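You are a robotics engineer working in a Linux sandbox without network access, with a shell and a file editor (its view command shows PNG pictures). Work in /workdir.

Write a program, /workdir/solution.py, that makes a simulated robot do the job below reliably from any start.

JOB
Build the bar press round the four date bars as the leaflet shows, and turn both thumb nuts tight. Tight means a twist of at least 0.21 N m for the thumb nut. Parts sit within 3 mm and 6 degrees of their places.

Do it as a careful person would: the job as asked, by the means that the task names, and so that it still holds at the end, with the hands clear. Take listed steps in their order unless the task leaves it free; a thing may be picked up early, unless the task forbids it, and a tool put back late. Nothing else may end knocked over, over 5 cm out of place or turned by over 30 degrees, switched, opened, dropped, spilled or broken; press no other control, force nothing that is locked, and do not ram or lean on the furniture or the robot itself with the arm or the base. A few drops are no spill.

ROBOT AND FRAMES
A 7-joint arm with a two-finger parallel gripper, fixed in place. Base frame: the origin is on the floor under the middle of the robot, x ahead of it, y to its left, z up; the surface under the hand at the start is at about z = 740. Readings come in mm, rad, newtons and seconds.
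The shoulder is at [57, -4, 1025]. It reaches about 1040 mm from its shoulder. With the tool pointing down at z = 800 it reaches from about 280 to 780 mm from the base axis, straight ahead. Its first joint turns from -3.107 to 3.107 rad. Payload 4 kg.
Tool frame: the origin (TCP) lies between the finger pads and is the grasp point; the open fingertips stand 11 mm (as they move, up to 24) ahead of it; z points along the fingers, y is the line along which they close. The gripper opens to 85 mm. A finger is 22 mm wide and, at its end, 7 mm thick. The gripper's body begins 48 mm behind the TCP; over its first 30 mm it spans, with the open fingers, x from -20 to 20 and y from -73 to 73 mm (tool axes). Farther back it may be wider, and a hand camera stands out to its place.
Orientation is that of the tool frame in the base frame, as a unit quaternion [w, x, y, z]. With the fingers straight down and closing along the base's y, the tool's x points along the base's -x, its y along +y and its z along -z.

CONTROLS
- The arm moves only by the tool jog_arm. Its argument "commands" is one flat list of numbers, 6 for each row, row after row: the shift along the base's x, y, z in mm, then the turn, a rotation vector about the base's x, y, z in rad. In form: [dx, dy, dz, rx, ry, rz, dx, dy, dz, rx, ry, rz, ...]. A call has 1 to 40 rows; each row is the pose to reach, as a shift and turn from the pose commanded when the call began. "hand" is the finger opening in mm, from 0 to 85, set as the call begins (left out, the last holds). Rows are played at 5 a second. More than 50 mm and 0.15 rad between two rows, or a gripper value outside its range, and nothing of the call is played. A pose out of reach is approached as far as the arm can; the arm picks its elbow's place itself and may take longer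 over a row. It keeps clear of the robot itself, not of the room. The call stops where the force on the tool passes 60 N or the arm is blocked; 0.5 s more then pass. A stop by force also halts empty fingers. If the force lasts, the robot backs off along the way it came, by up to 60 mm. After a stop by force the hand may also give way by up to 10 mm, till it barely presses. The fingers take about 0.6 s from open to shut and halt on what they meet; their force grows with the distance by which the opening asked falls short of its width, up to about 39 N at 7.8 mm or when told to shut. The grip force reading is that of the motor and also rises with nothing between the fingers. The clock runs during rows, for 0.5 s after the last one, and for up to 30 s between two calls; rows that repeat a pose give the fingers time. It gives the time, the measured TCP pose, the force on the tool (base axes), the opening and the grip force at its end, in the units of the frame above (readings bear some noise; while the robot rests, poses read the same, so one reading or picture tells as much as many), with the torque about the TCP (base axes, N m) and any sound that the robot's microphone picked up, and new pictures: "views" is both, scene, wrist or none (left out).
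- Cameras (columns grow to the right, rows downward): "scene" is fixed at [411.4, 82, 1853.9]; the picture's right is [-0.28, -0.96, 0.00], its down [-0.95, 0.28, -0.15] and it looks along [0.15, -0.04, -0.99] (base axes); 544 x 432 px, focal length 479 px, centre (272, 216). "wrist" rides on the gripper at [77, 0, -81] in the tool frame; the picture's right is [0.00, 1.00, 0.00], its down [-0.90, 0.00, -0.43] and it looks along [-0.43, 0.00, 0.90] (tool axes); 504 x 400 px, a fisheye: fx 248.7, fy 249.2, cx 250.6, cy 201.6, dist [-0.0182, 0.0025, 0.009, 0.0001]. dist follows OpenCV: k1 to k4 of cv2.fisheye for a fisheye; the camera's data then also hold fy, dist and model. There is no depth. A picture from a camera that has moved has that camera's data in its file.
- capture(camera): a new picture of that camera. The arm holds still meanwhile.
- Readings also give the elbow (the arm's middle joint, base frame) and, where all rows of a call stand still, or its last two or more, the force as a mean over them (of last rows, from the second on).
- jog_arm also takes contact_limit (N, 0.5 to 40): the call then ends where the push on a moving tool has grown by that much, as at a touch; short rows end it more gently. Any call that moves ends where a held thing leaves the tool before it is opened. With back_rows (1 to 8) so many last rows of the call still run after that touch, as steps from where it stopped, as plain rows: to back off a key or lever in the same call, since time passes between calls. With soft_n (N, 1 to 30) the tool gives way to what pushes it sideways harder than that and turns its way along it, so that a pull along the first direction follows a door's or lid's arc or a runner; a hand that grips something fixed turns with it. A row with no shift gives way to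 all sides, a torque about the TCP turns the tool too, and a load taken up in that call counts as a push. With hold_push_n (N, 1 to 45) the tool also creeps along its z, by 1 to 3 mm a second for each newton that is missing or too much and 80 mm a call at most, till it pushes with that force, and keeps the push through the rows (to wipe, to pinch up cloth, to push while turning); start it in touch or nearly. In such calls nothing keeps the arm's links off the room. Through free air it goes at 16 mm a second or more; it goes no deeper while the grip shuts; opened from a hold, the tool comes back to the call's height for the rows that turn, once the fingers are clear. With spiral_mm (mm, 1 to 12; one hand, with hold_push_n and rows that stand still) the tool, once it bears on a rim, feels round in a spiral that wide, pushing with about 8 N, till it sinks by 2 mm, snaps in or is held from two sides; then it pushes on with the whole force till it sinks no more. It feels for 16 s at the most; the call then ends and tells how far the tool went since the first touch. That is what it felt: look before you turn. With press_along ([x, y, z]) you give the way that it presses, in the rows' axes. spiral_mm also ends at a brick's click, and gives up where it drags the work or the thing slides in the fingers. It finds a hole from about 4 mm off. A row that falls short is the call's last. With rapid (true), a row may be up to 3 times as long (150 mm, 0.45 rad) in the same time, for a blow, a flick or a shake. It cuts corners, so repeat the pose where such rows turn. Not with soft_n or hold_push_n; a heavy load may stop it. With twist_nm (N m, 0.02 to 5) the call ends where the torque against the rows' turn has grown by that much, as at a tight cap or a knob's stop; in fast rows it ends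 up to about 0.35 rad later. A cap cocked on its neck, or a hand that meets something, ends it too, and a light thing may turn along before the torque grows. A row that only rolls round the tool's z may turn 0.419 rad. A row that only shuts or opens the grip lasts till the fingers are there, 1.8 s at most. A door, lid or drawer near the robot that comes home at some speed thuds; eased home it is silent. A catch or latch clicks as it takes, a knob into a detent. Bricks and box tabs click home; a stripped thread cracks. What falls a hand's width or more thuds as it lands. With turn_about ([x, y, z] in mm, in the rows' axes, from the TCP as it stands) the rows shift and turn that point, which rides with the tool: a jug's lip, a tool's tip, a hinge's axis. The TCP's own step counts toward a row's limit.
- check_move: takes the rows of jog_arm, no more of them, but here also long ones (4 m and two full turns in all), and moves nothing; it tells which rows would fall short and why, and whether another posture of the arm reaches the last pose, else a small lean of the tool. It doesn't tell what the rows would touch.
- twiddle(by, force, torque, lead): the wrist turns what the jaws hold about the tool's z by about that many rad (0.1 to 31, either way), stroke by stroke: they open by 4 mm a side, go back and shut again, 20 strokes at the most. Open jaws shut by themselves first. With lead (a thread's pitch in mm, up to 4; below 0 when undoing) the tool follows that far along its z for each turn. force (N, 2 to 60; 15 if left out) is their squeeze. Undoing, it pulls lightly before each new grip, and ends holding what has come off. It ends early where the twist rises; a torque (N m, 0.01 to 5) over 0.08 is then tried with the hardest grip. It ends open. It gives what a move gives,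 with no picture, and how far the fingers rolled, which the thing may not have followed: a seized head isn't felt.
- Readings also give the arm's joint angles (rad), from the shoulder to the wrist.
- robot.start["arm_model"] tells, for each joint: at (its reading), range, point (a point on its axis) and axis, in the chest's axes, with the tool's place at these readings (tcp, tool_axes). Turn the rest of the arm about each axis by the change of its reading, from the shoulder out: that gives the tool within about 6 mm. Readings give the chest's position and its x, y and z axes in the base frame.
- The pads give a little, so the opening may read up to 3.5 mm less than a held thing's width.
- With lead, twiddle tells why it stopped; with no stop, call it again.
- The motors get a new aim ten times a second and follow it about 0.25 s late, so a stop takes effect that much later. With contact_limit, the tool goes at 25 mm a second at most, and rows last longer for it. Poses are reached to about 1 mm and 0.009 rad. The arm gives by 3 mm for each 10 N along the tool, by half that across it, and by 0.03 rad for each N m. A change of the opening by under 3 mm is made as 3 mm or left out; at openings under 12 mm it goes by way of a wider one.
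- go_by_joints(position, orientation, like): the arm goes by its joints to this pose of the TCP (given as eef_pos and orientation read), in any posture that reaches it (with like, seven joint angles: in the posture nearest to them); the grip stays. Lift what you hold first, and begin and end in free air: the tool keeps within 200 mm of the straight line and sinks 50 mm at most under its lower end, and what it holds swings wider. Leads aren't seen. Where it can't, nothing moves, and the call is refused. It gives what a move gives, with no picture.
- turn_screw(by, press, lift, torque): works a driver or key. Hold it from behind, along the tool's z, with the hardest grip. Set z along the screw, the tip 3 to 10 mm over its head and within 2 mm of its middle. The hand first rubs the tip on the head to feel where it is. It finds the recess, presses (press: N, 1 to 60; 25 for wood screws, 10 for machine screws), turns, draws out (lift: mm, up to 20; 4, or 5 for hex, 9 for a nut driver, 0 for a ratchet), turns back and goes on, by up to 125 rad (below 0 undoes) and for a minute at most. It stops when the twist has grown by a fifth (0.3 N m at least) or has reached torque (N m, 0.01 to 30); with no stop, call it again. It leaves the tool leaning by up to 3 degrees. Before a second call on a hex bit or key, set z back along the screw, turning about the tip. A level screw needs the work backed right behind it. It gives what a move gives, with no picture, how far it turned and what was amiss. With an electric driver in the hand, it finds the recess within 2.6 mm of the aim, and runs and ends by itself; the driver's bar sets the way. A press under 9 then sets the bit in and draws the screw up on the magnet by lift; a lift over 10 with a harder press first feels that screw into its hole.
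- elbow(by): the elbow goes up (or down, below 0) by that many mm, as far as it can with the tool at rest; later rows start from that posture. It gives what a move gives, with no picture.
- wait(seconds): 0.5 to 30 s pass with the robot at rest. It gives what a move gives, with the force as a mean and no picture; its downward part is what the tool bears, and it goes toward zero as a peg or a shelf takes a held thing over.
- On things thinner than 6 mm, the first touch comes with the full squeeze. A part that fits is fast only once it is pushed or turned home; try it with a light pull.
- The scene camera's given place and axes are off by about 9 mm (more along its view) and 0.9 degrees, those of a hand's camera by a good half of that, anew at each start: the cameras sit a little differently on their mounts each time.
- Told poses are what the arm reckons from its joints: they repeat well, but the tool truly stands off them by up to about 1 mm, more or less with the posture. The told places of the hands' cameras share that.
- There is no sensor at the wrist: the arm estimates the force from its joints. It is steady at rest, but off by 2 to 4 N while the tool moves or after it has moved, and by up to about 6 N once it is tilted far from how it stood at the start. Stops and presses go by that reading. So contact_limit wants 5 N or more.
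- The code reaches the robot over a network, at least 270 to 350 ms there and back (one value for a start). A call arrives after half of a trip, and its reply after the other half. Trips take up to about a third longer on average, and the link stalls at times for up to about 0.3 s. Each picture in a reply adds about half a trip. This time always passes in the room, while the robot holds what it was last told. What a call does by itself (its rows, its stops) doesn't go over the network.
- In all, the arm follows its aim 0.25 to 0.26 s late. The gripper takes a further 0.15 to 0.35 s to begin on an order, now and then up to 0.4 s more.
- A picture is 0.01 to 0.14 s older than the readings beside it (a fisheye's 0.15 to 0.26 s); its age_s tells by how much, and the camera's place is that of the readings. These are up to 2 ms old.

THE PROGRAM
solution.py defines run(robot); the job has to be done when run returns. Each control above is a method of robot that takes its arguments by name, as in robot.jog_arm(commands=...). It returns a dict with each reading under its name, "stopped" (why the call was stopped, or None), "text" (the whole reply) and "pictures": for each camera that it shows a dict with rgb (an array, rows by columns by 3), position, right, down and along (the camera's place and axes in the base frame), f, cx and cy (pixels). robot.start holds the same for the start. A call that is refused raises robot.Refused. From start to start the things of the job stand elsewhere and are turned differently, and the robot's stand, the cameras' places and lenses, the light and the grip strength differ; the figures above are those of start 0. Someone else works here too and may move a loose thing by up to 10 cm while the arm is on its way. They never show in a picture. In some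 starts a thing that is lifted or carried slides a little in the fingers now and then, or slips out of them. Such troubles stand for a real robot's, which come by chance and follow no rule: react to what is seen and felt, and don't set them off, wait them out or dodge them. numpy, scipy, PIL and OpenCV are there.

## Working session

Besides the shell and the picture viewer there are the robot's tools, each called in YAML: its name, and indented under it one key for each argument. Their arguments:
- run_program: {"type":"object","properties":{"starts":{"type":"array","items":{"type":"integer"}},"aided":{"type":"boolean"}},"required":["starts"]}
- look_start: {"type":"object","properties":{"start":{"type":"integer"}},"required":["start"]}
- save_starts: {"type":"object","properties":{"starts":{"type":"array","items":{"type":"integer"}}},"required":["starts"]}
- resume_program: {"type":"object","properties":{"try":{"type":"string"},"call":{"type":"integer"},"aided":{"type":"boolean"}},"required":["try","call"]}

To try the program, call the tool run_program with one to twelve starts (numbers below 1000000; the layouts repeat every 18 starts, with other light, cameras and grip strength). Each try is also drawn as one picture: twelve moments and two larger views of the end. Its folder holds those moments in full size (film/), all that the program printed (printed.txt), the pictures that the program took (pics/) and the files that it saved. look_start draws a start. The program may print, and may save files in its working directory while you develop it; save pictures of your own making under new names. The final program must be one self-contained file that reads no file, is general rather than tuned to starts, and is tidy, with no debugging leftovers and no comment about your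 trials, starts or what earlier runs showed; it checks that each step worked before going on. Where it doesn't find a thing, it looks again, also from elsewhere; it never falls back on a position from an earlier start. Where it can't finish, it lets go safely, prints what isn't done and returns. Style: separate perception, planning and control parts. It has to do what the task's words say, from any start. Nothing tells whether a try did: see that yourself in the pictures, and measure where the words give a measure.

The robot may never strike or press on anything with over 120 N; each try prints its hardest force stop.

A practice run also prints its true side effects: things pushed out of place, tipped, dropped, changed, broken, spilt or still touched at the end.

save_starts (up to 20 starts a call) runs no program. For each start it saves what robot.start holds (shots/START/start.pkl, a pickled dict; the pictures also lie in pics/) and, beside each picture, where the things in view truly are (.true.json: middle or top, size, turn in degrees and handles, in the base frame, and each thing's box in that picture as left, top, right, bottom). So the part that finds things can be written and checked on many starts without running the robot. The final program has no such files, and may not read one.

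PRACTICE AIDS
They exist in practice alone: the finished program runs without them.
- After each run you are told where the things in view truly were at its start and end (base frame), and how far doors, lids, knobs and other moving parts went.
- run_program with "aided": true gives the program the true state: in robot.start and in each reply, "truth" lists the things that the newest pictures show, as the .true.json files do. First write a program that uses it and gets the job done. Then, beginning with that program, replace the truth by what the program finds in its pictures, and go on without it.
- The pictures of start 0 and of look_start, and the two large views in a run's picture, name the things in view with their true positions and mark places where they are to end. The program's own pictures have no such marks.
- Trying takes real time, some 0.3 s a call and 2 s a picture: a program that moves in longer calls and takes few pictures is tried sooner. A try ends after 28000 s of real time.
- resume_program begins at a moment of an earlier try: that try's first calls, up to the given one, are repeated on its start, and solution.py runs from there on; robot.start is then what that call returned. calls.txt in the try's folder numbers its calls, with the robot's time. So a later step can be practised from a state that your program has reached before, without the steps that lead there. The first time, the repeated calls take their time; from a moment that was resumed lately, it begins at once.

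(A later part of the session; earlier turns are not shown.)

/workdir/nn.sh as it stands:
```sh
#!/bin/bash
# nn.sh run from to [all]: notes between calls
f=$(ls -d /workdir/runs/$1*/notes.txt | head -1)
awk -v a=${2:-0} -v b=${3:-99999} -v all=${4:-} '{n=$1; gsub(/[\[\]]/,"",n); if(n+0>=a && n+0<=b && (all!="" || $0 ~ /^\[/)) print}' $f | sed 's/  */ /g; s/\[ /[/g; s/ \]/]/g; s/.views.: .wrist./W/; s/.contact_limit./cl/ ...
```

```bash
cd /workdir && cat src/60_job.py
```

```text
# ======================================================================================================
# Control: the job
# ======================================================================================================

ATTEMPTS = 16
SAFE_RIGHT_LIMIT = -430.0  # as far as the arm goes to the right before it has seen the table
THREAD_PITCH = 1.25
NUT_TRAVEL = 6.3  # from where the thread takes to safely above the spacer
TIGHT = 0.28  # N m; well over the twist that is asked for
TIGHT_ENOUGH = 0.23  # N m; for fingers that slip on the nut before that


class Unfinished(Exception):
    """The job can't be taken any further."""


class Builder:
    def __init__(self, robot):
        self.arm = Arm(robot)
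        self.scene = None
        self.setbacks = 0  # since the last part went in
        self.held = None  # the part in the hand
        self.pick = None  # the pick that took it
        self.grip = None  # its place in the tool's frame, as last measured

    # Looking

    def survey(self, again):
        options = {} if self.held else {"hand": 85}
        limit = self.scene.right_limit if self.scene else SAFE_RIGHT_LIMIT
        return [self.arm.look_from(tool, **options) for tool in survey_poses(self.arm.camera, again, limit)]

    def get_bearings(self):
        """Finds the table, the base and the parts, and the camera's true place on the hand."""
        camera = self.arm.camera
        for again in range(4):
            views = self.survey(again)
            camera.balance(views)
            self.scene = scene = find_scene(views)
            if scene is None:
                continue
            round_base = [self.arm.look_from(tool) for tool in calibration_poses(camera, scene.base)]
            scene.base = calibrate(camera, scene.base, round_base + nearest_views(views, scene.base, 3))
            if scene.base.score > 0.5:
                scene.refine_table(views)
                scene.find_loose(views)
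                return
            camera.mount = camera.told_mount
        raise Unfinished("the base wasn't found")

    def take_stock(self):
        """Looks the whole table over again."""
        for again in range(3):
            views = self.survey(self.setbacks + again)
            if self.scene.find_press(views):
                if not self.held:
                    base = self.scene.base
                    yaw = handier_yaw(base.centre, heading(base.place[:3, 1]))
                    press_views = self.look_over_press(within_reach(tool_pose(base.centre, yaw)))
                    self.count_in(self.next_shape(), press_views)
                    self.scene.find_loose(views, self.next_shape(), press_views)
                    self.arm.skyline = self.scene.skyline
                return
        raise Unfinished("the press wasn't found again")

    def look_over_press(self, above):
        return [self.arm.look_from(tool) for tool in pair_of_poses(above)]

    def study(self, part):
        """Looks at a loose part from both sides and fits it anew."""
        views = [self.arm.look_from(tool, hand=60) for tool in study_poses(self.scene, part)]
        self.update(part, self.scene.examine(part, views, 4, toppled=True))
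        return views

    @staticmethod
    def update(part, fitted):
        if fitted.score < FOUND:
            raise Trouble(f"the {part.shape.name} isn't where it was")
        part.place, part.score = fitted.place, fitted.score

    # Taking and putting down

    def plan(self, part):
        self.pick = pick = plan_pick(self.scene, part)
        if pick is None:
            self.drag(part)
            raise Trouble(f"there was no way to take the {part.shape.name} as it lay")
        return pick

    def drag(self, part):
        """Draws a hard part into the open under the tips of the shut fingers, if there is a way to."""
        arm = self.arm
        tool, shift = (not HANDLING[part.shape].soft and plan_drag(self.scene, part)) or (None, None)
        if tool is None:
            return
        arm.travel(tool, hand=0)
        if arm.feel(shifted(tool, 7 * Z), 8, 8) and not arm.feel(shifted(tool, -7 * Z), 1, 6):
            arm.move(shifted(arm.tool, shift), 4, hold_push_n=8)
        arm.rise()

    def approach(self, part):
        """Plans the pick and brings the open hand close before the part. Gives the tool's pose that takes it."""
        arm, scene = self.arm, self.scene
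        views = self.study(part)
        for _ in range(3):
            pick, planned = self.plan(part), part.place
            back = (part.top + 10 - apply(pick.tool, Z * finger_reach(pick.opening))[2]) / max(-pick.tool[2, 2], 0.1)
            before = pick.tool @ pose(-Z * min(back, 50))
            arm.travel(before, hand=pick.opening)
            if not arm.feel(before, 8, 8, look=True):
                raise Trouble(f"something is in the way above the {part.shape.name}")
            if is_level(pick.tool):  # the camera sees it only edge-on
                break
            self.update(part, scene.examine(part, views + [arm.view()], 2))
            if fit([part], [arm.view()], spread_of(1, 1, 1, 1), scene.things)[0].score < FOUND:
                raise Trouble(f"the {part.shape.name} was moved")
            shift, turn = misfit(part, planned)
            if shift < 3 and turn < 5 * DEG:
                break
        return closest_equal(part, planned) @ inverse(planned) @ pick.tool

    def take(self, part):
        """Looks at the part, takes it and lifts it."""
        goal = self.approach(part)
        arm, pick, before = self.arm, self.pick, self.arm.tool
        if not arm.feel(goal, 3, 6) and distance_between(arm.tool, goal) > 4:
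            arm.move(before)
            raise Trouble(f"the fingers didn't get round the {part.shape.name}")
        if part.top - apply(goal, Z * finger_reach(pick.handling.width))[2] < 5 and not is_level(goal):
            self.skim(pick)
        if pick.handling.soft:
            arm.shut_gently(pick.handling.width)
        else:
            arm.set_hand(0)
        self.scene.loose.remove(part)
        arm.skyline = self.scene.skyline
        off = inverse(arm.tool) @ goal
        pick.grip = pose(off[:3, 3] * (1, 0, 1), rotation_vector(off) * Y) @ pick.grip
        self.held, self.grip = part, pick.grip
        arm.load = apply(pick.grip, part.shape.skin)
        self.check_hold()
        arm.move(shifted(arm.tool, 20 * Z), 5)
        self.check_hold()
        arm.rise()
        self.check_hold()

    def skim(self, pick):
        """Feels for the ground beside a thin part, so that the fingertips will just slide on it as they shut."""
        arm, growth = self.arm, finger_reach(pick.handling.width) - finger_reach(pick.opening)
        arm.feel(shifted(arm.tool, -9 * Z), 0.5, 6)
        arm.move(shifted(arm.tool, Z * max(0, growth - 1.2)), 1)

    def holds_something(self):
        """Whether something holds the fingers apart. Soft food hardly does that, so in doubt it is looked for."""
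        arm, handling = self.arm, self.pick.handling
        if handling.soft:
            return arm.squeeze > 0.6 or (arm.gap < handling.width + 0.5 and self.refit_hold(arm.view())[0])
        return arm.gap > 1.5

    def check_hold(self):
        if not (self.holds_something() and -3.5 < self.arm.gap - self.pick.handling.width < 3.5):
            raise Trouble(f"the {self.held.shape.name} isn't held as it should be (opening {self.arm.gap:.1f} mm)")

    def refit_hold(self, view):
        """Fits the held part in the view. Tells whether it shows there, and whether it has slid in the fingers."""
        fitted, slid = fit_held(self.held.shape, self.pick.grip, view, self.scene.press)
        if fitted.score < 0.3:
            return False, False
        self.grip = inverse(view.tool) @ fitted.place
        self.held.place, self.arm.load = fitted.place, apply(self.grip, self.held.shape.skin)
        if slid:
            self.pick.grip = self.grip
        return True, slid

    def measure_hold(self, view):
        """Makes sure that the part is still held, and how. Tells whether it has slid in the fingers."""
        self.check_hold()
        shows, slid = self.refit_hold(view)
        if not shows:
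            raise Trouble(f"the {self.held.shape.name} doesn't show in the hand")
        return slid

    def forget_hold(self):
        self.held, self.arm.load = None, np.zeros((0, 3))

    def let_go(self):
        """Opens the hand and draws it back."""
        arm, part = self.arm, self.held
        arm.set_hand(release_opening(self.pick.handling))
        part.place = arm.tool @ self.grip
        self.forget_hold()
        if tilt(arm.tool @ DOWN) > 30 * DEG:
            arm.move(arm.tool @ pose(-45 * Z), 8)
        arm.skyline = max(arm.skyline, part.top)
        arm.rise()

    def put_aside(self):
        """Puts the held part down on a free place, as near to upright as the hold allows."""
        arm, scene, part, handling = self.arm, self.scene, self.held, self.pick.handling
        for up in (Z if self.pick.up is None else self.pick.up, upward_axis(DOWN @ self.grip)):
            place = spare_place(scene, part.shape, self.grip, handling.width, up)
            if place is not None:
                break
        else:
            raise Unfinished(f"there is no room to put the {part.shape.name} down")
        self.refit_hold(arm.look_from(place @ inverse(self.grip)))
        if self.holds_something() and arm.feel(shifted(place, 10 * Z) @ inverse(self.grip), 8, 8, look=True):
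            self.refit_hold(arm.view())
            if arm.feel(shifted(place, 3 * Z) @ inverse(self.grip), 3, 8):
                arm.feel(shifted(arm.tool, -Z * (2 if handling.soft else 8)), 0.5, 5)
        if not self.holds_something():
            raise Trouble(f"the {part.shape.name} has left the hand")
        self.let_go()
        scene.loose.append(right_way_up(scene.rested(part)))

    def free_hand(self):
        if self.held and self.holds_something():
            self.put_aside()
        self.forget_hold()

    def withdraw(self):
        """Leaves the hand empty and clear of everything."""
        arm = self.arm
        try:
            self.free_hand()
        except (Trouble, Unfinished):
            if self.holds_something():
                arm.feel(shifted(arm.tool, -Z * (apply(arm.tool, arm.load)[:, 2].min() - TABLE_Z)), 5)
                self.let_go()
        arm.rise()

    # Building

    def over_seat(self):
        """Brings the held part above its seat and looks at both. Gives the seat, in the base's frame, and the drop."""
        arm, scene, shape = self.arm, self.scene, self.held.shape
        for _ in range(4):
            _, seat, drop = best_seat(Room(scene), shape, self.grip, free_seats(scene, shape))
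            if seat is None or (shape is NUT and not self.nut_held_true()):
                break
            before = scene.base.place
            view = arm.look_from(seat @ inverse(self.grip))
            slid = self.measure_hold(view)
            if not scene.follow_press([view], spread_of(3, 0.3, 0.1, 1.5), [self.held]):
                self.take_stock()
            elif misfit(scene.base, before)[0] < 8 and not slid:
                return inverse(before) @ seat, drop
        return None, None

    def tool_for(self, seat, height, offset=(0, 0, 0)):
        """The tool's pose that holds the part at this height over the seat."""
        return shifted(self.scene.base.place @ seat, offset + Z * height) @ inverse(self.grip)

    def height_over(self, seat):
        return (inverse(self.scene.base.place @ seat) @ self.arm.tool @ self.grip)[2, 3]

    def aim(self, seat, offset):
        """Measures the held part against the press from a little above the rim, and brings it down to the rim.

        The joints have some play, so every step goes downward.
        """
        arm, rim = self.arm, self.pick.handling.rim
        for _ in range(3):
            arm.feel(self.tool_for(seat, rim + 12), 8, 8, look=True)
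            view = arm.view()
            slid = self.measure_hold(view)
            if not self.scene.follow_press([view], spread_of(1.5, 0.3, 0.1, 0.7), [self.held]):
                raise Trouble("the press was moved")
            if not slid:
                break
        arm.feel(self.tool_for(seat, rim + 3, offset), 3, 8)

    def lower(self, seat, drop, offset):
        """Lowers the held part from the rim to this height over its seat. Tells whether it got there."""
        arm, shape, rim = self.arm, self.held.shape, self.pick.handling.rim
        if not arm.feel(self.tool_for(seat, max(drop, rim - 6), offset), 1, 8):
            if shape in (SPACER, BEAM):
                arm.jog([[0] * 6] * 2, hold_push_n=8, spiral_mm=3)
            if self.height_over(seat) > rim - 3.5:
                return False
        if shape in (WALL, PLATE, BEAM) and self.measure_hold(arm.view()):
            return False  # one end has caught and turned it in the fingers
        arm.feel(shifted(arm.tool, -Z * (self.height_over(seat) - (drop or -4))), 1.5, 8)
        return self.height_over(seat) < max(drop + 2.5, min(rim - 9.5, 8))

    def insert(self, seat, drop):
        """Puts the held part into its seat, trying round about where it catches on the rim."""
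        arm, shape = self.arm, self.held.shape
        for offset in [np.zeros(3)] + retry_offsets(shape, self.scene.base.place @ seat):
            self.aim(seat, offset)
            if self.lower(seat, drop, offset):
                return
            arm.move(shifted(arm.tool, Z * (self.pick.handling.rim + 20 - self.height_over(seat))), 5)
        raise Trouble(f"the {shape.name} doesn't go in")

    def count_in(self, shape, views):
        """Counts to the press what two views show in the free seats for this kind of part. Tells whether they do."""
        scene, before = self.scene, len(self.scene.built)
        guesses = [Thing(shape, seat) for seat in free_seats(scene, shape)]
        scene.follow_press(views, spread_of(1.5, 0.3, 0.1, 0.7), guesses)
        for seat in free_seats(scene, shape):
            part = scene.seated(shape, seat, views)
            if part is not None:
                scene.built.append(part)
        return len(scene.built) > before

    def build_in(self, shape):
        """Takes one part of this kind and builds it in, or sets it up so that it can be."""
        parts = sorted((thing for thing in self.scene.loose if thing.shape is shape),
                       key=lambda thing: np.linalg.norm(thing.centre - SHOULDER) + 500 * tilt(thing.place))
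        if not parts:
            raise Trouble(f"no {shape.name} is to be seen")
        parts = [part for part in parts if self.scene.on_press(part)] or parts
        self.take(parts[self.setbacks // 2 % len(parts)])
        seat, drop = self.over_seat() if self.pick.up is None else (None, None)
        if seat is None:
            return self.put_aside()
        if shape is NUT:
            self.start_nut(seat)
        else:
            self.insert(seat, drop)
            if shape is WALL:  # its pins leave it some play, which the cells can do with
                self.arm.move(shifted(self.arm.tool, -1.8 * (self.scene.base.place @ seat)[:3, 1]), 1)
            self.let_go()
        if not self.count_in(shape, self.look_over_press(self.arm.tool)):
            raise Trouble(f"the {shape.name} doesn't sit in its place")

    def pull_base_near(self):
        """Draws the base closer by its near stud if the far one is out of reach."""
        arm, scene = self.arm, self.scene
        pull = pull_needed(scene)
        if not pull.any():
            return
        stud = min((apply(scene.base.place, (x, 0, STUD_TOP - 22)) for x in (-STUD_X, STUD_X)),
                   key=lambda point: np.linalg.norm(point - SHOULDER))
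        tool = tool_pose(stud, heading(pull) + np.pi / 2)
        if scene.follow_press([arm.look_from(tool, hand=40)], spread_of(3, 0.3, 0.1, 1.5)) and arm.feel(tool, 5):
            arm.set_hand(0)
            arm.move(shifted(arm.tool, pull), 2)
            arm.set_hand(40)
            scene.move_press(shifted(scene.base.place, pull))
        arm.rise(look=True)
        if not scene.follow_press([arm.view()], spread_of(4, 0.3, 0.1, 3)):
            self.take_stock()

    # The nuts

    def nut_held_true(self):
        """Whether the nut is held so that it turns about its own axis with the wrist."""
        return tilt(self.grip @ DOWN) < 4 * DEG and abs(self.grip[0, 3]) < 2.5 and self.arm.gap < NUT.size[0] + 1.1

    def touch_down(self, seat, offset):
        """Brings the held nut down onto its stud. Gives the height at which it touches."""
        self.aim(seat, offset)
        if not self.nut_held_true():
            raise Trouble("the nut sits askew in the fingers")
        self.arm.feel(self.tool_for(seat, self.pick.handling.rim - 6, offset), 0.5, 6)
        return self.arm.tool[2, 3]

    def start_nut(self, seat):
        """Sets the held nut on its stud and runs it down till it nearly bears."""
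        arm, rim = self.arm, self.pick.handling.rim
        stud_top = self.touch_down(seat, 2.5 * arm.tool[:3, 1])
        for offset in retry_offsets(NUT, seat):
            arm.move(self.tool_for(seat, rim + 15), 5)
            if self.touch_down(seat, offset) > stud_top - 1.3:
                arm.jog([[0] * 6] * 2, hold_push_n=8, spiral_mm=2)
                arm.jog([[0] * 6] * 4, hold_push_n=2)
            if arm.tool[2, 3] < stud_top - 1.3:
                break
        else:
            raise Trouble("the nut doesn't go onto the stud")
        self.forget_hold()
        self.run_down(NUT_TRAVEL, 15, TIGHT)

    def run_down(self, way, squeeze, twist):
        """Turns the nut between the fingers down by this many mm, or till it is tight. Tells whether it is."""
        arm, left, stop = self.arm, way / THREAD_PITCH * 2 * np.pi, ""
        while left > 0.5 and not stop:
            reply = arm.twiddle(by=min(left, 31), lead=THREAD_PITCH, torque=twist, force=squeeze)
            left -= max(reply["fingers rolled"], 1)
            stop = reply["stopped"] or ""
        arm.rise()
        return "rose to the torque" in stop

    def tighten(self):
        """Turns the two nuts down in turn, a little at a time, so that the beam stays level."""
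        arm, scene = self.arm, self.scene
        nuts = [thing for thing in scene.built if thing.shape is NUT]
        tight = 0
        for nut, twist in zip(itertools.cycle(nuts), 14 * [TIGHT] + 14 * [TIGHT_ENOUGH]):
            yaw = middle_yaw(nut.centre)
            above = arm.above(tool_pose(nut.centre, yaw))
            views = [arm.look_from(tool, hand=42) for tool in reversed(pair_of_poses(above))]
            if not scene.follow_press(views, spread_of(3, 0.3, 0.1, 1.5)):
                self.take_stock()
                continue
            nut.place = fit([nut], views, spread_of(0.3, 3, 0.1, 0), scene.press)[0].place
            arm.feel(tool_pose(nut.place[:3, 3] + Z * (HANDLING[NUT].tip + finger_reach(29)), yaw), 4, 8)
            tight = tight + 1 if self.run_down(0.5, 60, twist) else 0
            if tight == 4:
                if any(nut.place[2, 3] > TABLE_Z + SEAT_HEIGHTS[NUT] + 3.5 for nut in nuts):
                    raise Unfinished("a nut is tight before it is home")
                return True
        raise Unfinished("the fingers slip on the nuts before the twist asked for is felt")

    # The whole job

    def missing(self):
        """The kinds of the parts that aren't built in yet, in the leaflet's order."""
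        built = [thing.shape for thing in self.scene.built] if self.scene else []
        return [shape for shape, count in PARTS.items() for _ in range(count - built.count(shape))]

    def next_shape(self):
        return next(iter(self.missing()), None)

    def step(self, upset):
        """Takes the job one step further. Tells whether that was the last."""
        if upset:
            self.arm.unfold()
            self.free_hand()
            self.take_stock()
        if not self.missing():
            return self.tighten()
        self.build_in(self.next_shape())
        return False

    def build(self):
        self.arm.unfold()
        self.get_bearings()
        self.pull_base_near()
        done = upset = False
        while not done:
            if self.setbacks >= ATTEMPTS:
                raise Unfinished("too many attempts have failed")
            before = len(self.missing())
            try:
                done, upset = self.step(upset), False
            except Trouble as trouble:
                print(f"{trouble}; looking again")
                self.scene.failed += [self.pick.tool] if self.pick else []
                upset = True
            self.setbacks = 0 if len(self.missing()) < before else self.setbacks + 1


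def run(robot):
    builder = Builder(robot)
    try:
        builder.build()
        print("The press is built and both nuts are tight.")
    except (Unfinished, Trouble) as reason:
        left = ", ".join(shape.name for shape in builder.missing()) or "nothing"
        print(f"Not finished: {reason}. The nuts aren't known to be tight. Not built in: {left}.")
    builder.withdraw()
```

```bash
cd /workdir && W=230 ./nn.sh 026_start133 405 505 | head -80
```

```text
[408] press True moved [0.04 0.26 -0.11] base 507.9 76.6 790.6 y79.6 t0.2 s0.67
[408] speckle 52.5
[408] speckle 10.5
[408] SEATED block 505.9 59.1 787.2 y169.0 t0.4 s0.59 off [-0.84 0.39 -0.11] 
[408] speckle 20.0
[408] speckle 19.5
[408] ===== block
[410] settle block 388.9 -332.0 764.1 y21.3 t9.3 s0.65 
[410] plan cost 5.5 open 36 at [0. 0. 16.5] lean 0.0 tool lean 9.0 18 None 0.2s
[412] settle block 389.0 -332.2 764.3 y21.3 t9.2 s0.67 
[417] held block 518.0 128.2 872.9 y-10.4 t0.7 s0.62 d [-0.07 -0.18 -0.32] [-0.13 -0.42 -0.12] 
[417] press True moved [0.6 -0.43 0.35] base 508.4 76.4 791.0 y79.5 t0.0 s0.67
[418] held block 518.5 127.2 811.5 y-11.1 t0.5 s0.65 d [-0.39 0.15 0.04] [0.3 -0.12 0.12] 
[418] press True moved [-0.46 0.26 -0.26] base 508.0 76.6 790.7 y79.5 t0.1 s0.67
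[420] height 5.7 [0.31 -0.02]
[421] height -0.6 [0.46 0.62]
[426] press True moved [0.12 -0.2 0.27] base 508.1 76.4 791.0 y79.6 t0.0 s0.67
[426] speckle 51.5
[426] SEATED block 518.9 129.7 787.8 y169.5 t0.6 s0.60 off [-0.38 -1.79 0.05] 
[426] ===== beam
[428] settle beam 504.2 370.4 743.0 y89.3 t6.9 s0.56 
[428] TROUBLE there was no way to take the beam as it lay
[438] press True moved [-0.07 0. 0.08] base 508.3 76.3 790.7 y79.6 t0.2 s0.67
[438] fallen beam 352.8 254.5 757.2 y89.9 t119.3 s0.45 c0.38 ; beam 633.3 -219.9 754.4 y-89.9 t0.1 s0.65 c0.35 ; beam 578.4 245.5 756.9 y-0.5 t107.4 s0.45 c0.28 
[438] loose 5 [350.9 -491.] [776.5 544.] mat 549.1 -219.3 743.9 y0.1 t0.0 s0.67; mat 542.9 367.9 743.9 y-0.6 t0.0 s0.69; rack 554.1 367.8 752.3 y89.4 t0.0 s0.78; base 508.3 76.3 790.7 y79.6 t0.2 s0.67; wall 461.2 85.3 764.2 y-100.
[438] ===== beam
[440] settle beam 343.9 256.8 754.3 y90.0 t90.0 s0.21 
[440] TROUBLE the beam isn't where it was
[450] press True moved [-0.21 -0.58 0.37] base 508.0 76.2 790.8 y79.6 t0.3 s0.67
[450] fallen beam 520.2 246.6 756.5 y179.8 t72.4 s0.47 c0.30 
[450] loose 5 [350.9 -491.] [776.5 544.] mat 549.1 -219.3 743.9 y0.1 t0.0 s0.67; mat 542.9 367.9 743.9 y-0.6 t0.0 s0.69; rack 554.6 368.3 752.8 y89.4 t0.0 s0.73; base 508.0 76.2 790.8 y79.6 t0.3 s0.67; wall 460.9 85.3 764.3 y-100.
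[450] ===== beam
[452] settle beam 504.2 369.9 742.7 y89.3 t5.7 s0.62 
[452] TROUBLE there was no way to take the beam as it lay
[462] press True moved [-0.4 -0.26 0.13] base 508.1 76.3 790.8 y79.6 t0.2 s0.67
[462] fallen beam 350.2 42.2 756.3 y90.9 t115.7 s0.50 c0.42 
[462] loose 5 [350.9 -491.] [776.5 544.] mat 549.1 -219.3 743.9 y0.1 t0.0 s0.67; mat 542.9 367.9 743.9 y-0.6 t0.0 s0.69; rack 554.4 368.3 752.3 y89.3 t0.0 s0.78; base 508.1 76.3 790.8 y79.6 t0.2 s0.67; wall 461.0 85.4 764.3 y-100.
[462] ===== beam
[464] settle beam 344.5 41.7 746.6 y91.7 t105.6 s0.30 
[464] TROUBLE the beam isn't where it was
[474] press True moved [-0.35 -0.39 -0.15] base 508.2 76.4 790.7 y79.6 t0.2 s0.67
[474] fallen beam 350.8 -293.8 755.2 y89.8 t117.5 s0.45 c0.38 ; beam 633.2 -220.1 754.2 y-90.0 t0.0 s0.63 c0.34 ; beam 503.1 237.2 771.8 y1.4 t116.6 s0.42 c0.28 
[474] loose 5 [350.9 -491.] [776.5 544.] mat 549.1 -219.3 743.9 y0.1 t0.0 s0.67; mat 542.9 367.9 743.9 y-0.6 t0.0 s0.69; rack 554.2 368.3 752.5 y89.2 t0.0 s0.80; base 508.2 76.4 790.7 y79.6 t0.2 s0.67; wall 461.1 85.4 764.2 y-100.
[474] ===== beam
[476] settle beam 343.0 50.8 754.0 y90.0 t90.0 s0.23 
[476] TROUBLE the beam isn't where it was
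[486] press True moved [-0.22 0.01 0.34] base 508.0 76.4 790.7 y79.6 t0.2 s0.67
[486] fallen beam 516.7 235.4 762.2 y-1.9 t51.7 s0.49 c0.39 
[486] loose 5 [350.9 -491.] [776.5 544.] mat 549.1 -219.3 743.9 y0.1 t0.0 s0.67; mat 542.9 367.9 743.9 y-0.6 t0.0 s0.69; rack 554.2 367.7 752.4 y89.3 t0.0 s0.70; base 508.0 76.4 790.7 y79.6 t0.2 s0.67; wall 460.9 85.5 764.2 y-100.
[486] ===== beam
[488] settle beam 506.3 368.5 749.8 y89.2 t4.9 s0.45 
[488] TROUBLE there was no way to take the beam as it lay
[498] press True moved [-0.7 -0.21 0.01] base 507.5 76.2 790.9 y79.6 t0.3 s0.67
[498] fallen beam 524.5 247.1 755.9 y-0.2 t106.3 s0.46 c0.30 
[498] loose 5 [350.9 -491.] [776.5 544.] mat 549.1 -219.3 743.9 y0.1 t0.0 s0.67; mat 542.9 367.9 743.9 y-0.6 t0.0 s0.69; rack 554.3 367.9 752.6 y89.3 t0.0 s0.72; base 507.5 76.2 790.9 y79.6 t0.3 s0.67; wall 460.5 85.3 764.4 y-100.
[498] ===== beam
[500] settle beam 632.4 -219.2 754.7 y90.0 t2.6 s0.70 
[500] plan cost 5.4 open 46 at [0. 0. 4.5] lean 0.0 tool lean 3.0 28 None 0.5s
[502] settle beam 632.8 -219.2 754.9 y90.0 t0.1 s0.66 
```

View /workdir/runs/026_start133/film.png

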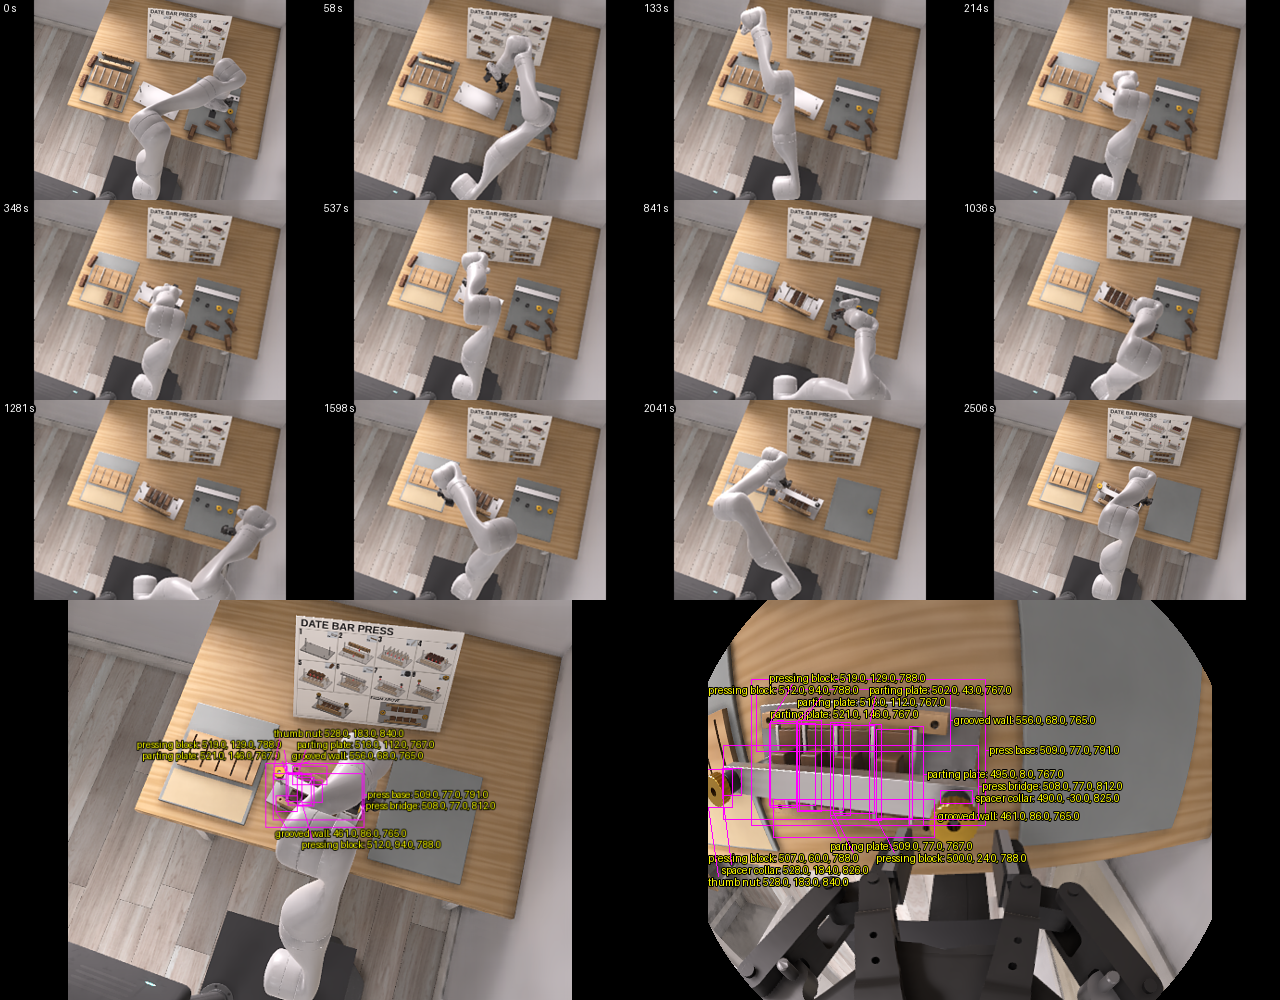

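```bash
cd /workdir && cat src/32_find.py
```

```text
# ======================================================================================================
# Perception: finding things
# ======================================================================================================

FOUND = 0.4  # the least score of a thing that is really there


class Chart:
    """A rectangle of the table as seen from straight above, put together from views."""
    CELL = 1.5

    def __init__(self, views, low, high, earlier=None):
        self.views = views
        self.earlier = earlier and Chart(earlier, low, high)  # outlines that these views show too hardly count
        self.grid = np.stack(np.meshgrid(*[np.arange(a, b, self.CELL) for a, b in zip(low, high)], indexing="ij"), -1)
        self.levels = {}
        self.seen = None

    def tone(self, height):
        """The tones of what lies at this height; the nearer a view, the more it counts."""
        if height not in self.levels:
            points = np.dstack([self.grid, np.full(self.grid.shape[:2], height)])
            total, weights = 0, 1e-9
            for view in self.views:
                pixels = view.pixels(points)
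                clear = np.minimum(view.margin(pixels), view.camera.lens["cy"] + 32 - pixels[..., 1])
                weight = ramp(clear, 0, 15) * (300 / np.linalg.norm(points - view.eye[:3, 3], axis=-1)) ** 12
                total = total + weight[..., None] * (tones(view.at(pixels)) - view.wood())
                weights = weights + weight[..., None]
            self.levels[height] = (total / weights).astype(np.float32)
            self.seen = weights[..., 0] > 1e-6
        return self.levels[height]

    def outlines(self, colour, height, directions):
        """For each direction: where a face of this colour has an edge that looks out that way."""
        def slide(layer, by):
            matrix = np.array([[1, 0, -by[1] / self.CELL], [0, 1, -by[0] / self.CELL]])
            return cv2.warpAffine(layer, matrix, layer.shape[1::-1], borderMode=cv2.BORDER_REPLICATE)

        tone = self.tone(height)
        like = likeness(colour, tone).astype(np.float32)
        maps = []
        for out in directions:
            step = slide(tone, 1.5 * out) - slide(tone, -1.5 * out)
            side = np.cross(Z, out)
            clear = edge_strength(step) * (1 - 0.7 * edge_strength((slide(tone, side) - slide(tone, -side)) / 2))
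            maps.append(cv2.dilate(clear * (0.15 + 0.85 * slide(like, -2 * out)) * (1 - 0.35 * slide(like, 3 * out)),
                                   np.ones((3, 3), np.uint8)))
        if self.earlier:
            earlier = self.earlier.outlines(colour, height, directions)
            maps = [np.maximum(new - old, 0.2 * new) for new, old in zip(maps, earlier)]
        return maps

    def guesses(self, shape, rest, count):
        """Up to count likely places of a shape that lies so, best first."""
        edges = shape.edges.moved(rest)
        edges = edges[(edges.first[:, 2] > 0.9) | (edges.second[:, 2] > 0.9)]
        if shape is BASE:
            edges = edges[edges.points[:, 2] < rest[2, 3] + BASE_TOP + 1]
        lengthwise = np.abs(edges.along[:, 0]) > 0.7
        groups = [np.flatnonzero(lengthwise == flag) for flag in (True, False)]
        edges = edges[np.concatenate([group[np.linspace(0, len(group) - 1, 32).astype(int)] for group in groups])]
        heights = np.round(edges.points[:, 2] / 2) * 2
        facing = heading((edges.first + edges.second).T)
        pad = int(shape.span / 2 / self.CELL) + 2
        maps = {height: [np.pad(layer, pad) for layer in self.outlines(shape.colour, height, circle(16))]
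                for height in set(heights)}
        rows, columns = self.grid.shape[:2]
        best, angles = np.zeros((2, rows, columns), np.float32)
        turns = 2 if rest[2, 2] < 0.5 else max(shape.turns, 2)
        for angle in np.arange(0, 2 * np.pi / turns, max(5 / shape.size[0], 2 * DEG)):
            cells = np.round(apply(pose(turn=Z * angle), edges.points) / self.CELL).astype(int) + pad
            ways = np.round((facing + angle) * 8 / np.pi).astype(int) % 16
            sums = np.zeros((2, rows, columns), np.float32)
            for k, (row, column, _) in enumerate(cells):
                sums[k // 32] += maps[heights[k]][ways[k]][row:row + rows, column:column + columns]
            score = np.sqrt(sums[0] * sums[1]) / 32  # neither sides nor ends count for much alone
            angles[score > best] = angle
            best = np.maximum(best, score)
        apart = 2 * int(max(shape.size[1] / 2, 8) / self.CELL) + 1
        peaks = np.argwhere((best == cv2.dilate(best, np.ones((apart, apart), np.uint8))) & (best > 0.15))
        peaks = sorted(map(tuple, peaks), key=lambda peak: -best[peak])[:count]
        return [Thing(shape, pose((*self.grid[peak], 0), Z * angles[peak]) @ rest, best[peak]) for peak in peaks]


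def overlap(one, other):
    """Whether two things would take up the same room."""
    if np.linalg.norm(one.centre - other.centre) > (one.shape.span + other.shape.span) / 2:
        return False
    for a, b in ((one, other), (other, one)):
        core = apply(a.place, a.shape.skin * 0.8 + a.shape.centre * 0.2)
        if np.any([solid.distance(core) < 0 for solid in b.solids(1.0)], axis=0).mean() > 0.1:
            return True
    return False


def alike(one, other):
    """Whether two things of a kind lie along the same line and overlap, as seen from above."""
    way, along = (one.centre - other.centre) * (1, 1, 0), one.place[:3, 0]
    if one.shape.turns > 2:
        return np.linalg.norm(way) < 10
    return (abs(along @ other.place[:3, 0]) > 0.97 and abs(way @ along) < one.shape.size[0] / 2
            and np.linalg.norm(np.cross(way, along)) < 12)


def closest_equal(thing, place):
    """Of the places in which the thing looks as it does, the one that is turned least from this place."""
    if thing.shape.turns > 2:
        middle = pose(thing.centre, turn_between(place[:3, 2], thing.place[:3, 2])) @ pose(turn=place[:3, :3])
        return middle @ pose(-thing.shape.centre)
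    return max(thing.shape.equals(thing.place), key=lambda equal: equal[:3, 0] @ place[:3, 0])


def misfit(thing, place):
    """How far the thing is from the place: the shift of its middle, and its turn."""
    turn = rotation_vector(inverse(place) @ closest_equal(thing, place))
    return np.linalg.norm(thing.centre - apply(place, thing.shape.centre)), np.linalg.norm(turn)


def upward_axis(place):
    """The axis of this place, or its opposite, that points most nearly up."""
    up = place[2, :3]
    axis = np.eye(3)[np.argmax(np.abs(up))]
    return axis * np.sign(up @ axis)


def upside_down(thing):
    return replace(thing, place=thing.place @ pose(2 * thing.shape.centre, Y * np.pi))


def right_way_up(thing):
    """The same thing with its z axis up, if it looks the same either way."""
    return thing if thing.shape in ONE_WAY_UP or thing.place[2, 2] > -0.5 else upside_down(thing)


def tumbled(thing, steps):
    """The thing rolled about its length in so many steps to a full turn, as far as that changes its looks."""
    shape, middle = thing.shape, thing.place @ pose(thing.shape.centre)
    rolls = np.arange(steps if shape in ONE_WAY_UP + (WALL,) else steps // 2) * 2 * np.pi / steps
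    axes = circle(8)[:4] if shape.turns > 2 else [X]
    turns = [roll * axis for roll in rolls for axis in (axes if abs(np.sin(roll)) > 0.1 else [X])]
    return [Thing(shape, middle @ pose(turn=turn) @ pose(-shape.centre)) for turn in turns]


def nearest_views(views, thing, count):
    def cost(view):
        pixel = view.pixels(thing.centre)
        hidden = view.margin(pixel) < 10 or pixel[1] > view.camera.lens["cy"] + 40
        return np.linalg.norm(view.eye[:3, 3] - thing.centre) + 1000 * hidden

    return sorted(views, key=cost)[:count]


def speckled(view, thing):
    """Whether the thing's middle shows the speckles of a date bar."""
    grid = np.stack(np.meshgrid(np.arange(-28, 29, 2.0), np.arange(-6, 7, 2.0)), -1)
    points = apply(thing.place, np.dstack([grid, np.full(grid.shape[:2], thing.shape.centre[2])]))
    bright = tones(view.at(view.pixels(points + 5 * Z)))[..., 0]
    return np.median(np.abs(bright[:, 2:] - bright[:, :-2])) > 0.045


def speckle_match(views, points, slip=np.zeros(3)):
    """How alike the speckles look in two views, for each row of points; the second view may be off by the slip."""
    one, two = [tones(view.at(view.pixels(points + by))) - view.wood() for view, by in zip(views, (0, slip))]
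    brown = likeness("brown", one).mean(1)
    one, two = [unit(tone[..., 0] - tone[..., 0].mean(1, keepdims=True)) for tone in (one, two)]
    return (one * two).sum(1) * (brown > 0.3)


def patch_of(length, width, step=1.0):
    return np.stack(np.meshgrid(stations(length / 2, step), stations(width / 2, step), 0), -1).reshape(-1, 3)


def speckle_height(views, seat, x):
    """The height over the seat at which two views show the same speckles round x, or None if they show none."""
    heights = np.arange(8, 56, 0.5)
    match = speckle_match(views, apply(seat, patch_of(25, 15) + x * X + heights[:, None, None] * Z))
    return heights[match.argmax()] if match.max() > 0.7 else None


def speckle_lean(views, bar):
    """The turn that puts the bar's upper face where two views show the same speckles, or None."""
    up = upward_axis(bar.place)
    if up[0]:
        return None
    across = np.cross(up, X)
    face = bar.place @ pose(BAR.centre + up * BAR.size / 2, np.column_stack([X, across, up]))
    patch = patch_of(BAR.size[0] - 12, abs(BAR.size @ across) - 7, 1.3)
    rises = np.column_stack([np.ones(len(patch)), patch[:, 0] / 30, patch[:, 1] / 10])

    def match(planes, slip=0.0):
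        return speckle_match(views, apply(face, patch + (planes @ rises.T)[..., None] * Z), slip * face[:3, 0])

    planes = np.array(list(itertools.product(np.arange(-7.0, 8), np.arange(-4.5, 5, 1.5), np.arange(-3, 3.1, 1.5))))
    start = np.append(planes[match(planes).argmax()], 0)
    best = minimize(lambda step: -match(step[None, :3], step[3])[0], start, method="Nelder-Mead",
                    options={"initial_simplex": start + 0.7 * np.eye(5, 4), "xatol": 0.03})
    normal = unit(face[:3, :3] @ (-best.x[1] / 30, -best.x[2] / 10, 1))
    return turn_between(face[:3, 2], normal) if best.fun < -0.8 else None


def bar_shows(views, seat):
    """Whether a date bar lies uncovered in this seat. Its edges are of no use, as they lie in the cell's shade."""
    heights = [speckle_height(views, seat, x) for x in (-18, 18)]
    return all(height and abs(height - BAR.size[2]) < 3.5 for height in heights)


def longest_run(flags):
    """The first and last index of the longest run of true flags."""
    labels, _ = ndimage.label(flags)
    run = np.flatnonzero(labels == np.argmax(np.bincount(labels[labels > 0], minlength=2)))
    return run[[0, -1]]


def free_table(chart, covers):
    """The corners of the table's rectangle in front of the leaflet; the covers are things that lie on it."""
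    table = likeness("wood", chart.tone(TABLE_Z)) > 0.5
    points = np.dstack([chart.grid, np.full(table.shape, TABLE_Z + 4)]).reshape(-1, 3)
    covered = np.any([thing.solids(12)[0].distance(points) < 0 for thing in covers], axis=0).reshape(table.shape)
    table = ndimage.maximum_filter((table & chart.seen) | covered, 5)
    right, left = longest_run(table[covered.any(1)].mean(0) > 0.5)
    near, far = longest_run(table[:, right:left].mean(1) > 0.8)
    return chart.grid[near, right] + 3, chart.grid[far, left] - 3


@dataclass
class Scene:
    """What is known of the table."""
    low: np.ndarray  # corners of the free table top
    high: np.ndarray
    mats: list
    base: Thing
    racks: list = field(default_factory=list)
    built: list = field(default_factory=list)
    loose: list = field(default_factory=list)
    first_views: list = field(default_factory=list)  # of the table before anything was touched
    first_loose: list = field(default_factory=list)
    failed: list = field(default_factory=list)  # the tool's poses in picks that went wrong

    @property
    def press(self):
        return [self.base] + self.built

    @property
    def things(self):
        return self.mats + self.racks + self.press + self.loose

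    @property
    def skyline(self):
        return max(thing.top for thing in self.things)

    @property
    def right_limit(self):
        """The y of the room's wall, which runs along the table's right edge."""
        return min(self.low[1] - 8, min(mat.centre[1] for mat in self.mats) - MAT.size[0] / 2 - 100)

    def refine_table(self, views):
        """Fits the mats and the table's near edge once the camera's true place is known."""
        self.mats = [fit([mat], views, spread_of(4, 0.1, 0, 2))[0] for mat in self.mats]
        ledge = Thing(LEDGE, pose((self.low[0], self.high[1] - 130, TABLE_Z)))
        self.low[0] = fit([ledge], nearest_views(views, ledge, 3), spread_of(6, 0, 0, 0.5))[0].place[0, 3]

    def rack_slots(self):
        return [rack.place @ pose(X * x, Z * np.pi / 2) for rack in self.racks for x in RACK_SLOTS]

    def in_rack(self, thing):
        return thing.shape is PLATE and tilt(thing.place) < 30 * DEG and any(
            np.linalg.norm(thing.centre[:2] - slot[:2, 3]) < 10 for slot in self.rack_slots())

    def on_press(self, thing):
        points = apply(inverse(self.base.place) @ thing.place, thing.shape.skin)
        return np.any(np.all(np.abs(points[:, :2]) < BASE.size[:2] / 2 - 3, axis=1))

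    def buried(self, thing):
        return any(overlap(thing, other) for other in self.built)

    def ground(self, points, supports):
        """The height of the table or of the supports under the points."""
        heights = np.full(len(points), TABLE_Z)
        for solid in [thing.solids()[0] for thing in supports]:
            over = solid.distance(points * (1, 1, 0) + Z * solid.place[2, 3]) < 0
            heights[over] = np.maximum(heights[over], solid.place[2, 3] + solid.half[2])
        return heights

    def rested(self, thing):
        """The thing let down onto its lowest face, till its middle can sink no more."""
        flat = pose(turn=turn_between(thing.place[:3, :3] @ upward_axis(thing.place), Z)) @ thing.place
        place = shifted(thing.shape.resting(flat[:3, :3]), thing.centre * (1, 1, 0))
        points = apply(place, thing.shape.skin)
        points = points[points[:, 2] < 6]
        heights = self.ground(points, self.mats + [self.base] + ([] if self.in_rack(thing) else self.racks))
        rows = np.column_stack([np.ones(len(points)), points[:, :2] - thing.centre[:2]])
        height, along_x, along_y = linprog([1, 0, 0], -rows, points[:, 2] - heights,
                                           bounds=[(None, None), (-0.5, 0.5), (-0.5, 0.5)]).x
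        lean = turn_between(Z, unit(np.array([-along_x, -along_y, 1])))
        return Thing(thing.shape, nudged(place, pose(thing.centre * (1, 1, 0)), np.array([0, 0, height, *lean])))

    def merit(self, thing):
        """The score of a loose part's fit, weighed by how likely it is to lie so."""
        if self.buried(thing):
            return thing.score - 0.5
        if thing.shape is NUT and tilt(thing.place) > 130 * DEG:
            return thing.score + 0.09  # its hub's edges are faint, being brass on brass
        return thing.score - 0.05 * (tilt(thing.place) > 50 * DEG)

    def settle(self, guess, views, shift, others, toppled=False):
        """Fits a loose part. It is taken to rest upright on what is under it unless the pictures speak against that."""
        def best_of(starts, spread):
            return max((fit([start], views, spread, others)[0] for start in starts), key=self.merit)

        starts = tumbled(guess, 4) if toppled else [guess]
        if guess.shape in (WALL, NUT) and not toppled:
            starts += tumbled(guess, 2)[1:]
        starts = [self.rested(start) for start in starts]
        free = best_of([guess] + starts, spread_of(shift, 4, 7, 5))
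        rest = best_of(starts + [self.rested(free)], spread_of(shift, 0.3, 0.1, 4))
        return right_way_up(rest if self.merit(rest) > self.merit(free) - 0.05 else free)

    def examine(self, part, views, shift, toppled=False):
        """Fits a loose part to near views. A bar's lean is taken from its speckles, as its edges tell little."""
        others = [thing for thing in self.things if thing is not part]
        fitted = self.settle(part, views, shift, others, toppled)
        lean = speckle_lean(views[:2], fitted) if part.shape is BAR else None
        if lean is None or np.linalg.norm(lean) < 3 * DEG:
            return fitted
        leaning = Thing(BAR, nudged(fitted.place, pose(fitted.centre), np.array([0, 0, 0, *lean])))
        return fit([leaning], views, spread_of(2, 2, 0.3, 2), others)[0]

    def may_be(self, guess, views):
        """Whether the guess lies on the table, and has speckles just if it is a date bar."""
        on_table = np.all((guess.centre[:2] > self.low - 10) & (guess.centre[:2] < self.high + 10))
        return on_table and (guess.shape.colour != "brown"
                             or speckled(nearest_views(views, guess, 1)[0], guess) == (guess.shape is BAR))

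    def upright_parts(self, shape, count, chart, views):
        guesses = chart.guesses(shape, pose(Z * (TABLE_Z + MAT.size[2])), count + 8)
        if shape is PLATE:
            guesses += [Thing(PLATE, slot) for slot in self.rack_slots()]
        guesses += [thing for thing in self.loose
                    if thing.shape is shape and (tilt(thing.place) > 20 * DEG or self.on_press(thing))]
        return [self.settle(guess, nearest_views(views, guess, 3), 4, self.racks + self.press, shape.colour == "brown")
                for guess in guesses if self.may_be(guess, views)]

    def fallen_guesses(self, shape, chart, heights, count):
        """Up to count likely places of a part that lies anyhow at one of these heights."""
        guesses, apart = [], []
        for height, rest in itertools.product(heights, tumbled(Thing(shape, pose()), 4)[:4]):
            guesses += chart.guesses(shape, shifted(shape.resting(rest.place[:3, :3]), Z * height), 6)
        for guess in sorted(guesses, key=lambda guess: -guess.score):
            taken = [thing for thing in self.built if thing.shape is shape] + apart
            if len(apart) < count and self.may_be(guess, chart.views) and self.supported(guess, 10):
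                apart += [] if self.buried(guess) or any(alike(guess, other) for other in taken) else [guess]
        return apart

    def fallen_parts(self, shape, views, press_views):
        """What may be parts of this kind that lie anyhow, on the table or on other things."""
        table = Chart(views, self.low - 30, self.high + 30, self.first_views)
        press = Chart(press_views[-1:], self.base.centre[:2] - 150, self.base.centre[:2] + 150, self.first_views)
        tops = {round(thing.top / 3) * 3 for thing in self.built} | {TABLE_Z + BASE_TOP}
        guesses = self.fallen_guesses(shape, table, TABLE_Z + np.array([4, 18, 36]), 6)
        found = []
        for guess in guesses + self.fallen_guesses(shape, press, tops, 4):
            near, others = nearest_views(views + press_views, guess, 3), self.racks + self.press
            fits = [fit([start], near, spread_of(5, 8, 10, 5), others)[0] for start in tumbled(guess, 8)]
            found.append(self.settle(max(fits, key=self.merit), near, 2, others))
        return [thing for thing in found if self.supported(thing) and self.credit(thing) > 0.25]

    def supported(self, thing, slack=4):
        """Whether the thing touches something, and doesn't reach into the table."""
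        points = apply(thing.place, thing.shape.skin)
        gaps = [solid.distance(points).min() for other in self.things for solid in other.solids()]
        return points[:, 2].min() > TABLE_Z - slack and min(*gaps, points[:, 2].min() - TABLE_Z) < slack

    def credit(self, thing):
        """How sure the thing is, less what the first views showed of its edges when no such thing lay there."""
        sure = np.sqrt(thing.score * thing.across)
        misfits = [misfit(thing, old.place) for old in self.first_loose if old.shape is thing.shape]
        if not self.first_views or any(shift < 5 and turn < 0.2 for shift, turn in misfits):
            return sure + 0.2 * self.in_rack(thing)
        earlier = fit([thing], nearest_views(self.first_views, thing, 3), spread_of(0.3, 0.3, 0.2, 0.2))[0]
        return sure - 0.5 * np.sqrt(earlier.score * earlier.across)

    def find_loose(self, views, dropped=None, press_views=()):
        """Finds the rack and all parts that are not built in yet; one of the dropped kind may lie anyhow."""
        chart = Chart(views, self.low - 30, self.high + 30)
        self.racks = [fit([rack], nearest_views(views, rack, 3), spread_of(4, 0.3, 0, 3))[0]
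                      for rack in chart.guesses(RACK, pose(Z * (TABLE_Z + MAT.size[2])), 1)]
        missing = {shape: count - sum(thing.shape is shape for thing in self.built) for shape, count in PARTS.items()}
        found = [thing for shape, count in missing.items() if count
                 for thing in self.upright_parts(shape, count, chart, views)]
        found += self.fallen_parts(dropped, views, press_views) if dropped else []
        self.loose = []
        for thing in sorted([thing for thing in found if thing.score > FOUND], key=self.credit, reverse=True):
            if missing[thing.shape] and not any(overlap(thing, other) for other in self.built + self.loose):
                self.loose.append(thing)
                missing[thing.shape] -= 1
        if not self.first_views:
            self.first_views, self.first_loose = views, [replace(thing) for thing in self.loose]

    def follow_press(self, views, spread, others=()):
        """Fits the press, as far as it is built, to the views. Tells whether it is there."""
        self.move_press(pose((*self.base.place[:2, 3], TABLE_Z), Z * heading(self.base.place[:3, 0])))
        fitted = fit(self.press, views, spread, self.loose + list(others))
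        if joint_score(fitted) < FOUND - 0.05:
            return False
        self.move_press(fitted[0].place)
        return True

    def seated(self, shape, seat, views):
        """The part that two views show sitting in this seat, or None."""
        guess = Thing(shape, seat)
        if shape is BAR:
            return guess if bar_shows(views, seat) else None
        if shape is BLOCK and bar_shows(views, shifted(seat, -Z * BAR.size[2])):
            return None
        seated = fit([guess], views, spread_of(0.7, 4 if shape is NUT else 0.3, 0.3, 0.7), self.press)[0]
        free = fit([guess], views, spread_of(2, 5, 5, 3), self.press)[0]
        shift, turn = misfit(free, seat)
        askew = free.score > seated.score + 0.1 and (shift > 3 or turn > 5 * DEG)
        return None if askew or seated.score < FOUND + 0.04 * (shape is BLOCK) else seated

    def move_press(self, place):
        for thing in self.built:
            thing.place = place @ inverse(self.base.place) @ thing.place
        self.base.place = place

    def find_press(self, views):
        """Finds the press again, wherever it stands. Tells whether it did."""
        chart = Chart(views, self.low, self.high)
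        fits = []
        for guess in chart.guesses(BASE, pose(Z * TABLE_Z), 5):
            place = max(BASE.equals(guess.place), key=lambda place: place[:3, 0] @ self.base.place[:3, 0])
            press = [Thing(thing.shape, place @ inverse(self.base.place) @ thing.place) for thing in self.press]
            fits.append(fit(press, nearest_views(views, guess, 4), spread_of(5, 0.3, 0, 3)))
        fits.append(fit(self.press, nearest_views(views, self.base, 4), spread_of(5, 0.3, 0, 3)))
        best = max(fits, key=joint_score)
        if joint_score(best) < FOUND - 0.05:
            return False
        self.move_press(best[0].place)
        return True


def find_scene(views):
    """The table with its mats and the base, or None."""
    chart = Chart(views, (250, -800), (950, 800))
    mats = chart.guesses(MAT, pose(Z * TABLE_Z), 2)
    bases = chart.guesses(BASE, pose(Z * TABLE_Z), 1)
    if len(mats) < 2 or not bases or bases[0].score < 0.6:
        return None
    return Scene(*free_table(chart, mats + bases), mats, bases[0])


def fit_held(shape, grip, view, others):
    """Fits a held part; grip is its place in the tool's frame. Gives the part and whether it has slid in the pads."""
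    guess, pads = Thing(shape, view.tool @ grip), view.tool @ pose(Z * 16)
    still, slid = [fit([guess], [view], np.array([x, 0.3, z, 0.5 * DEG, pitch * DEG, 0.4 * DEG]), others, pads)[0]
                   for x, z, pitch in ((0.7, 0.5, 0.4), (2.5, 5, 5))]
    has_slid = (slid.score - still.score) * still.seen > 3.5 and slid.score > 1.08 * still.score
    return (slid if has_slid else still), has_slid
```

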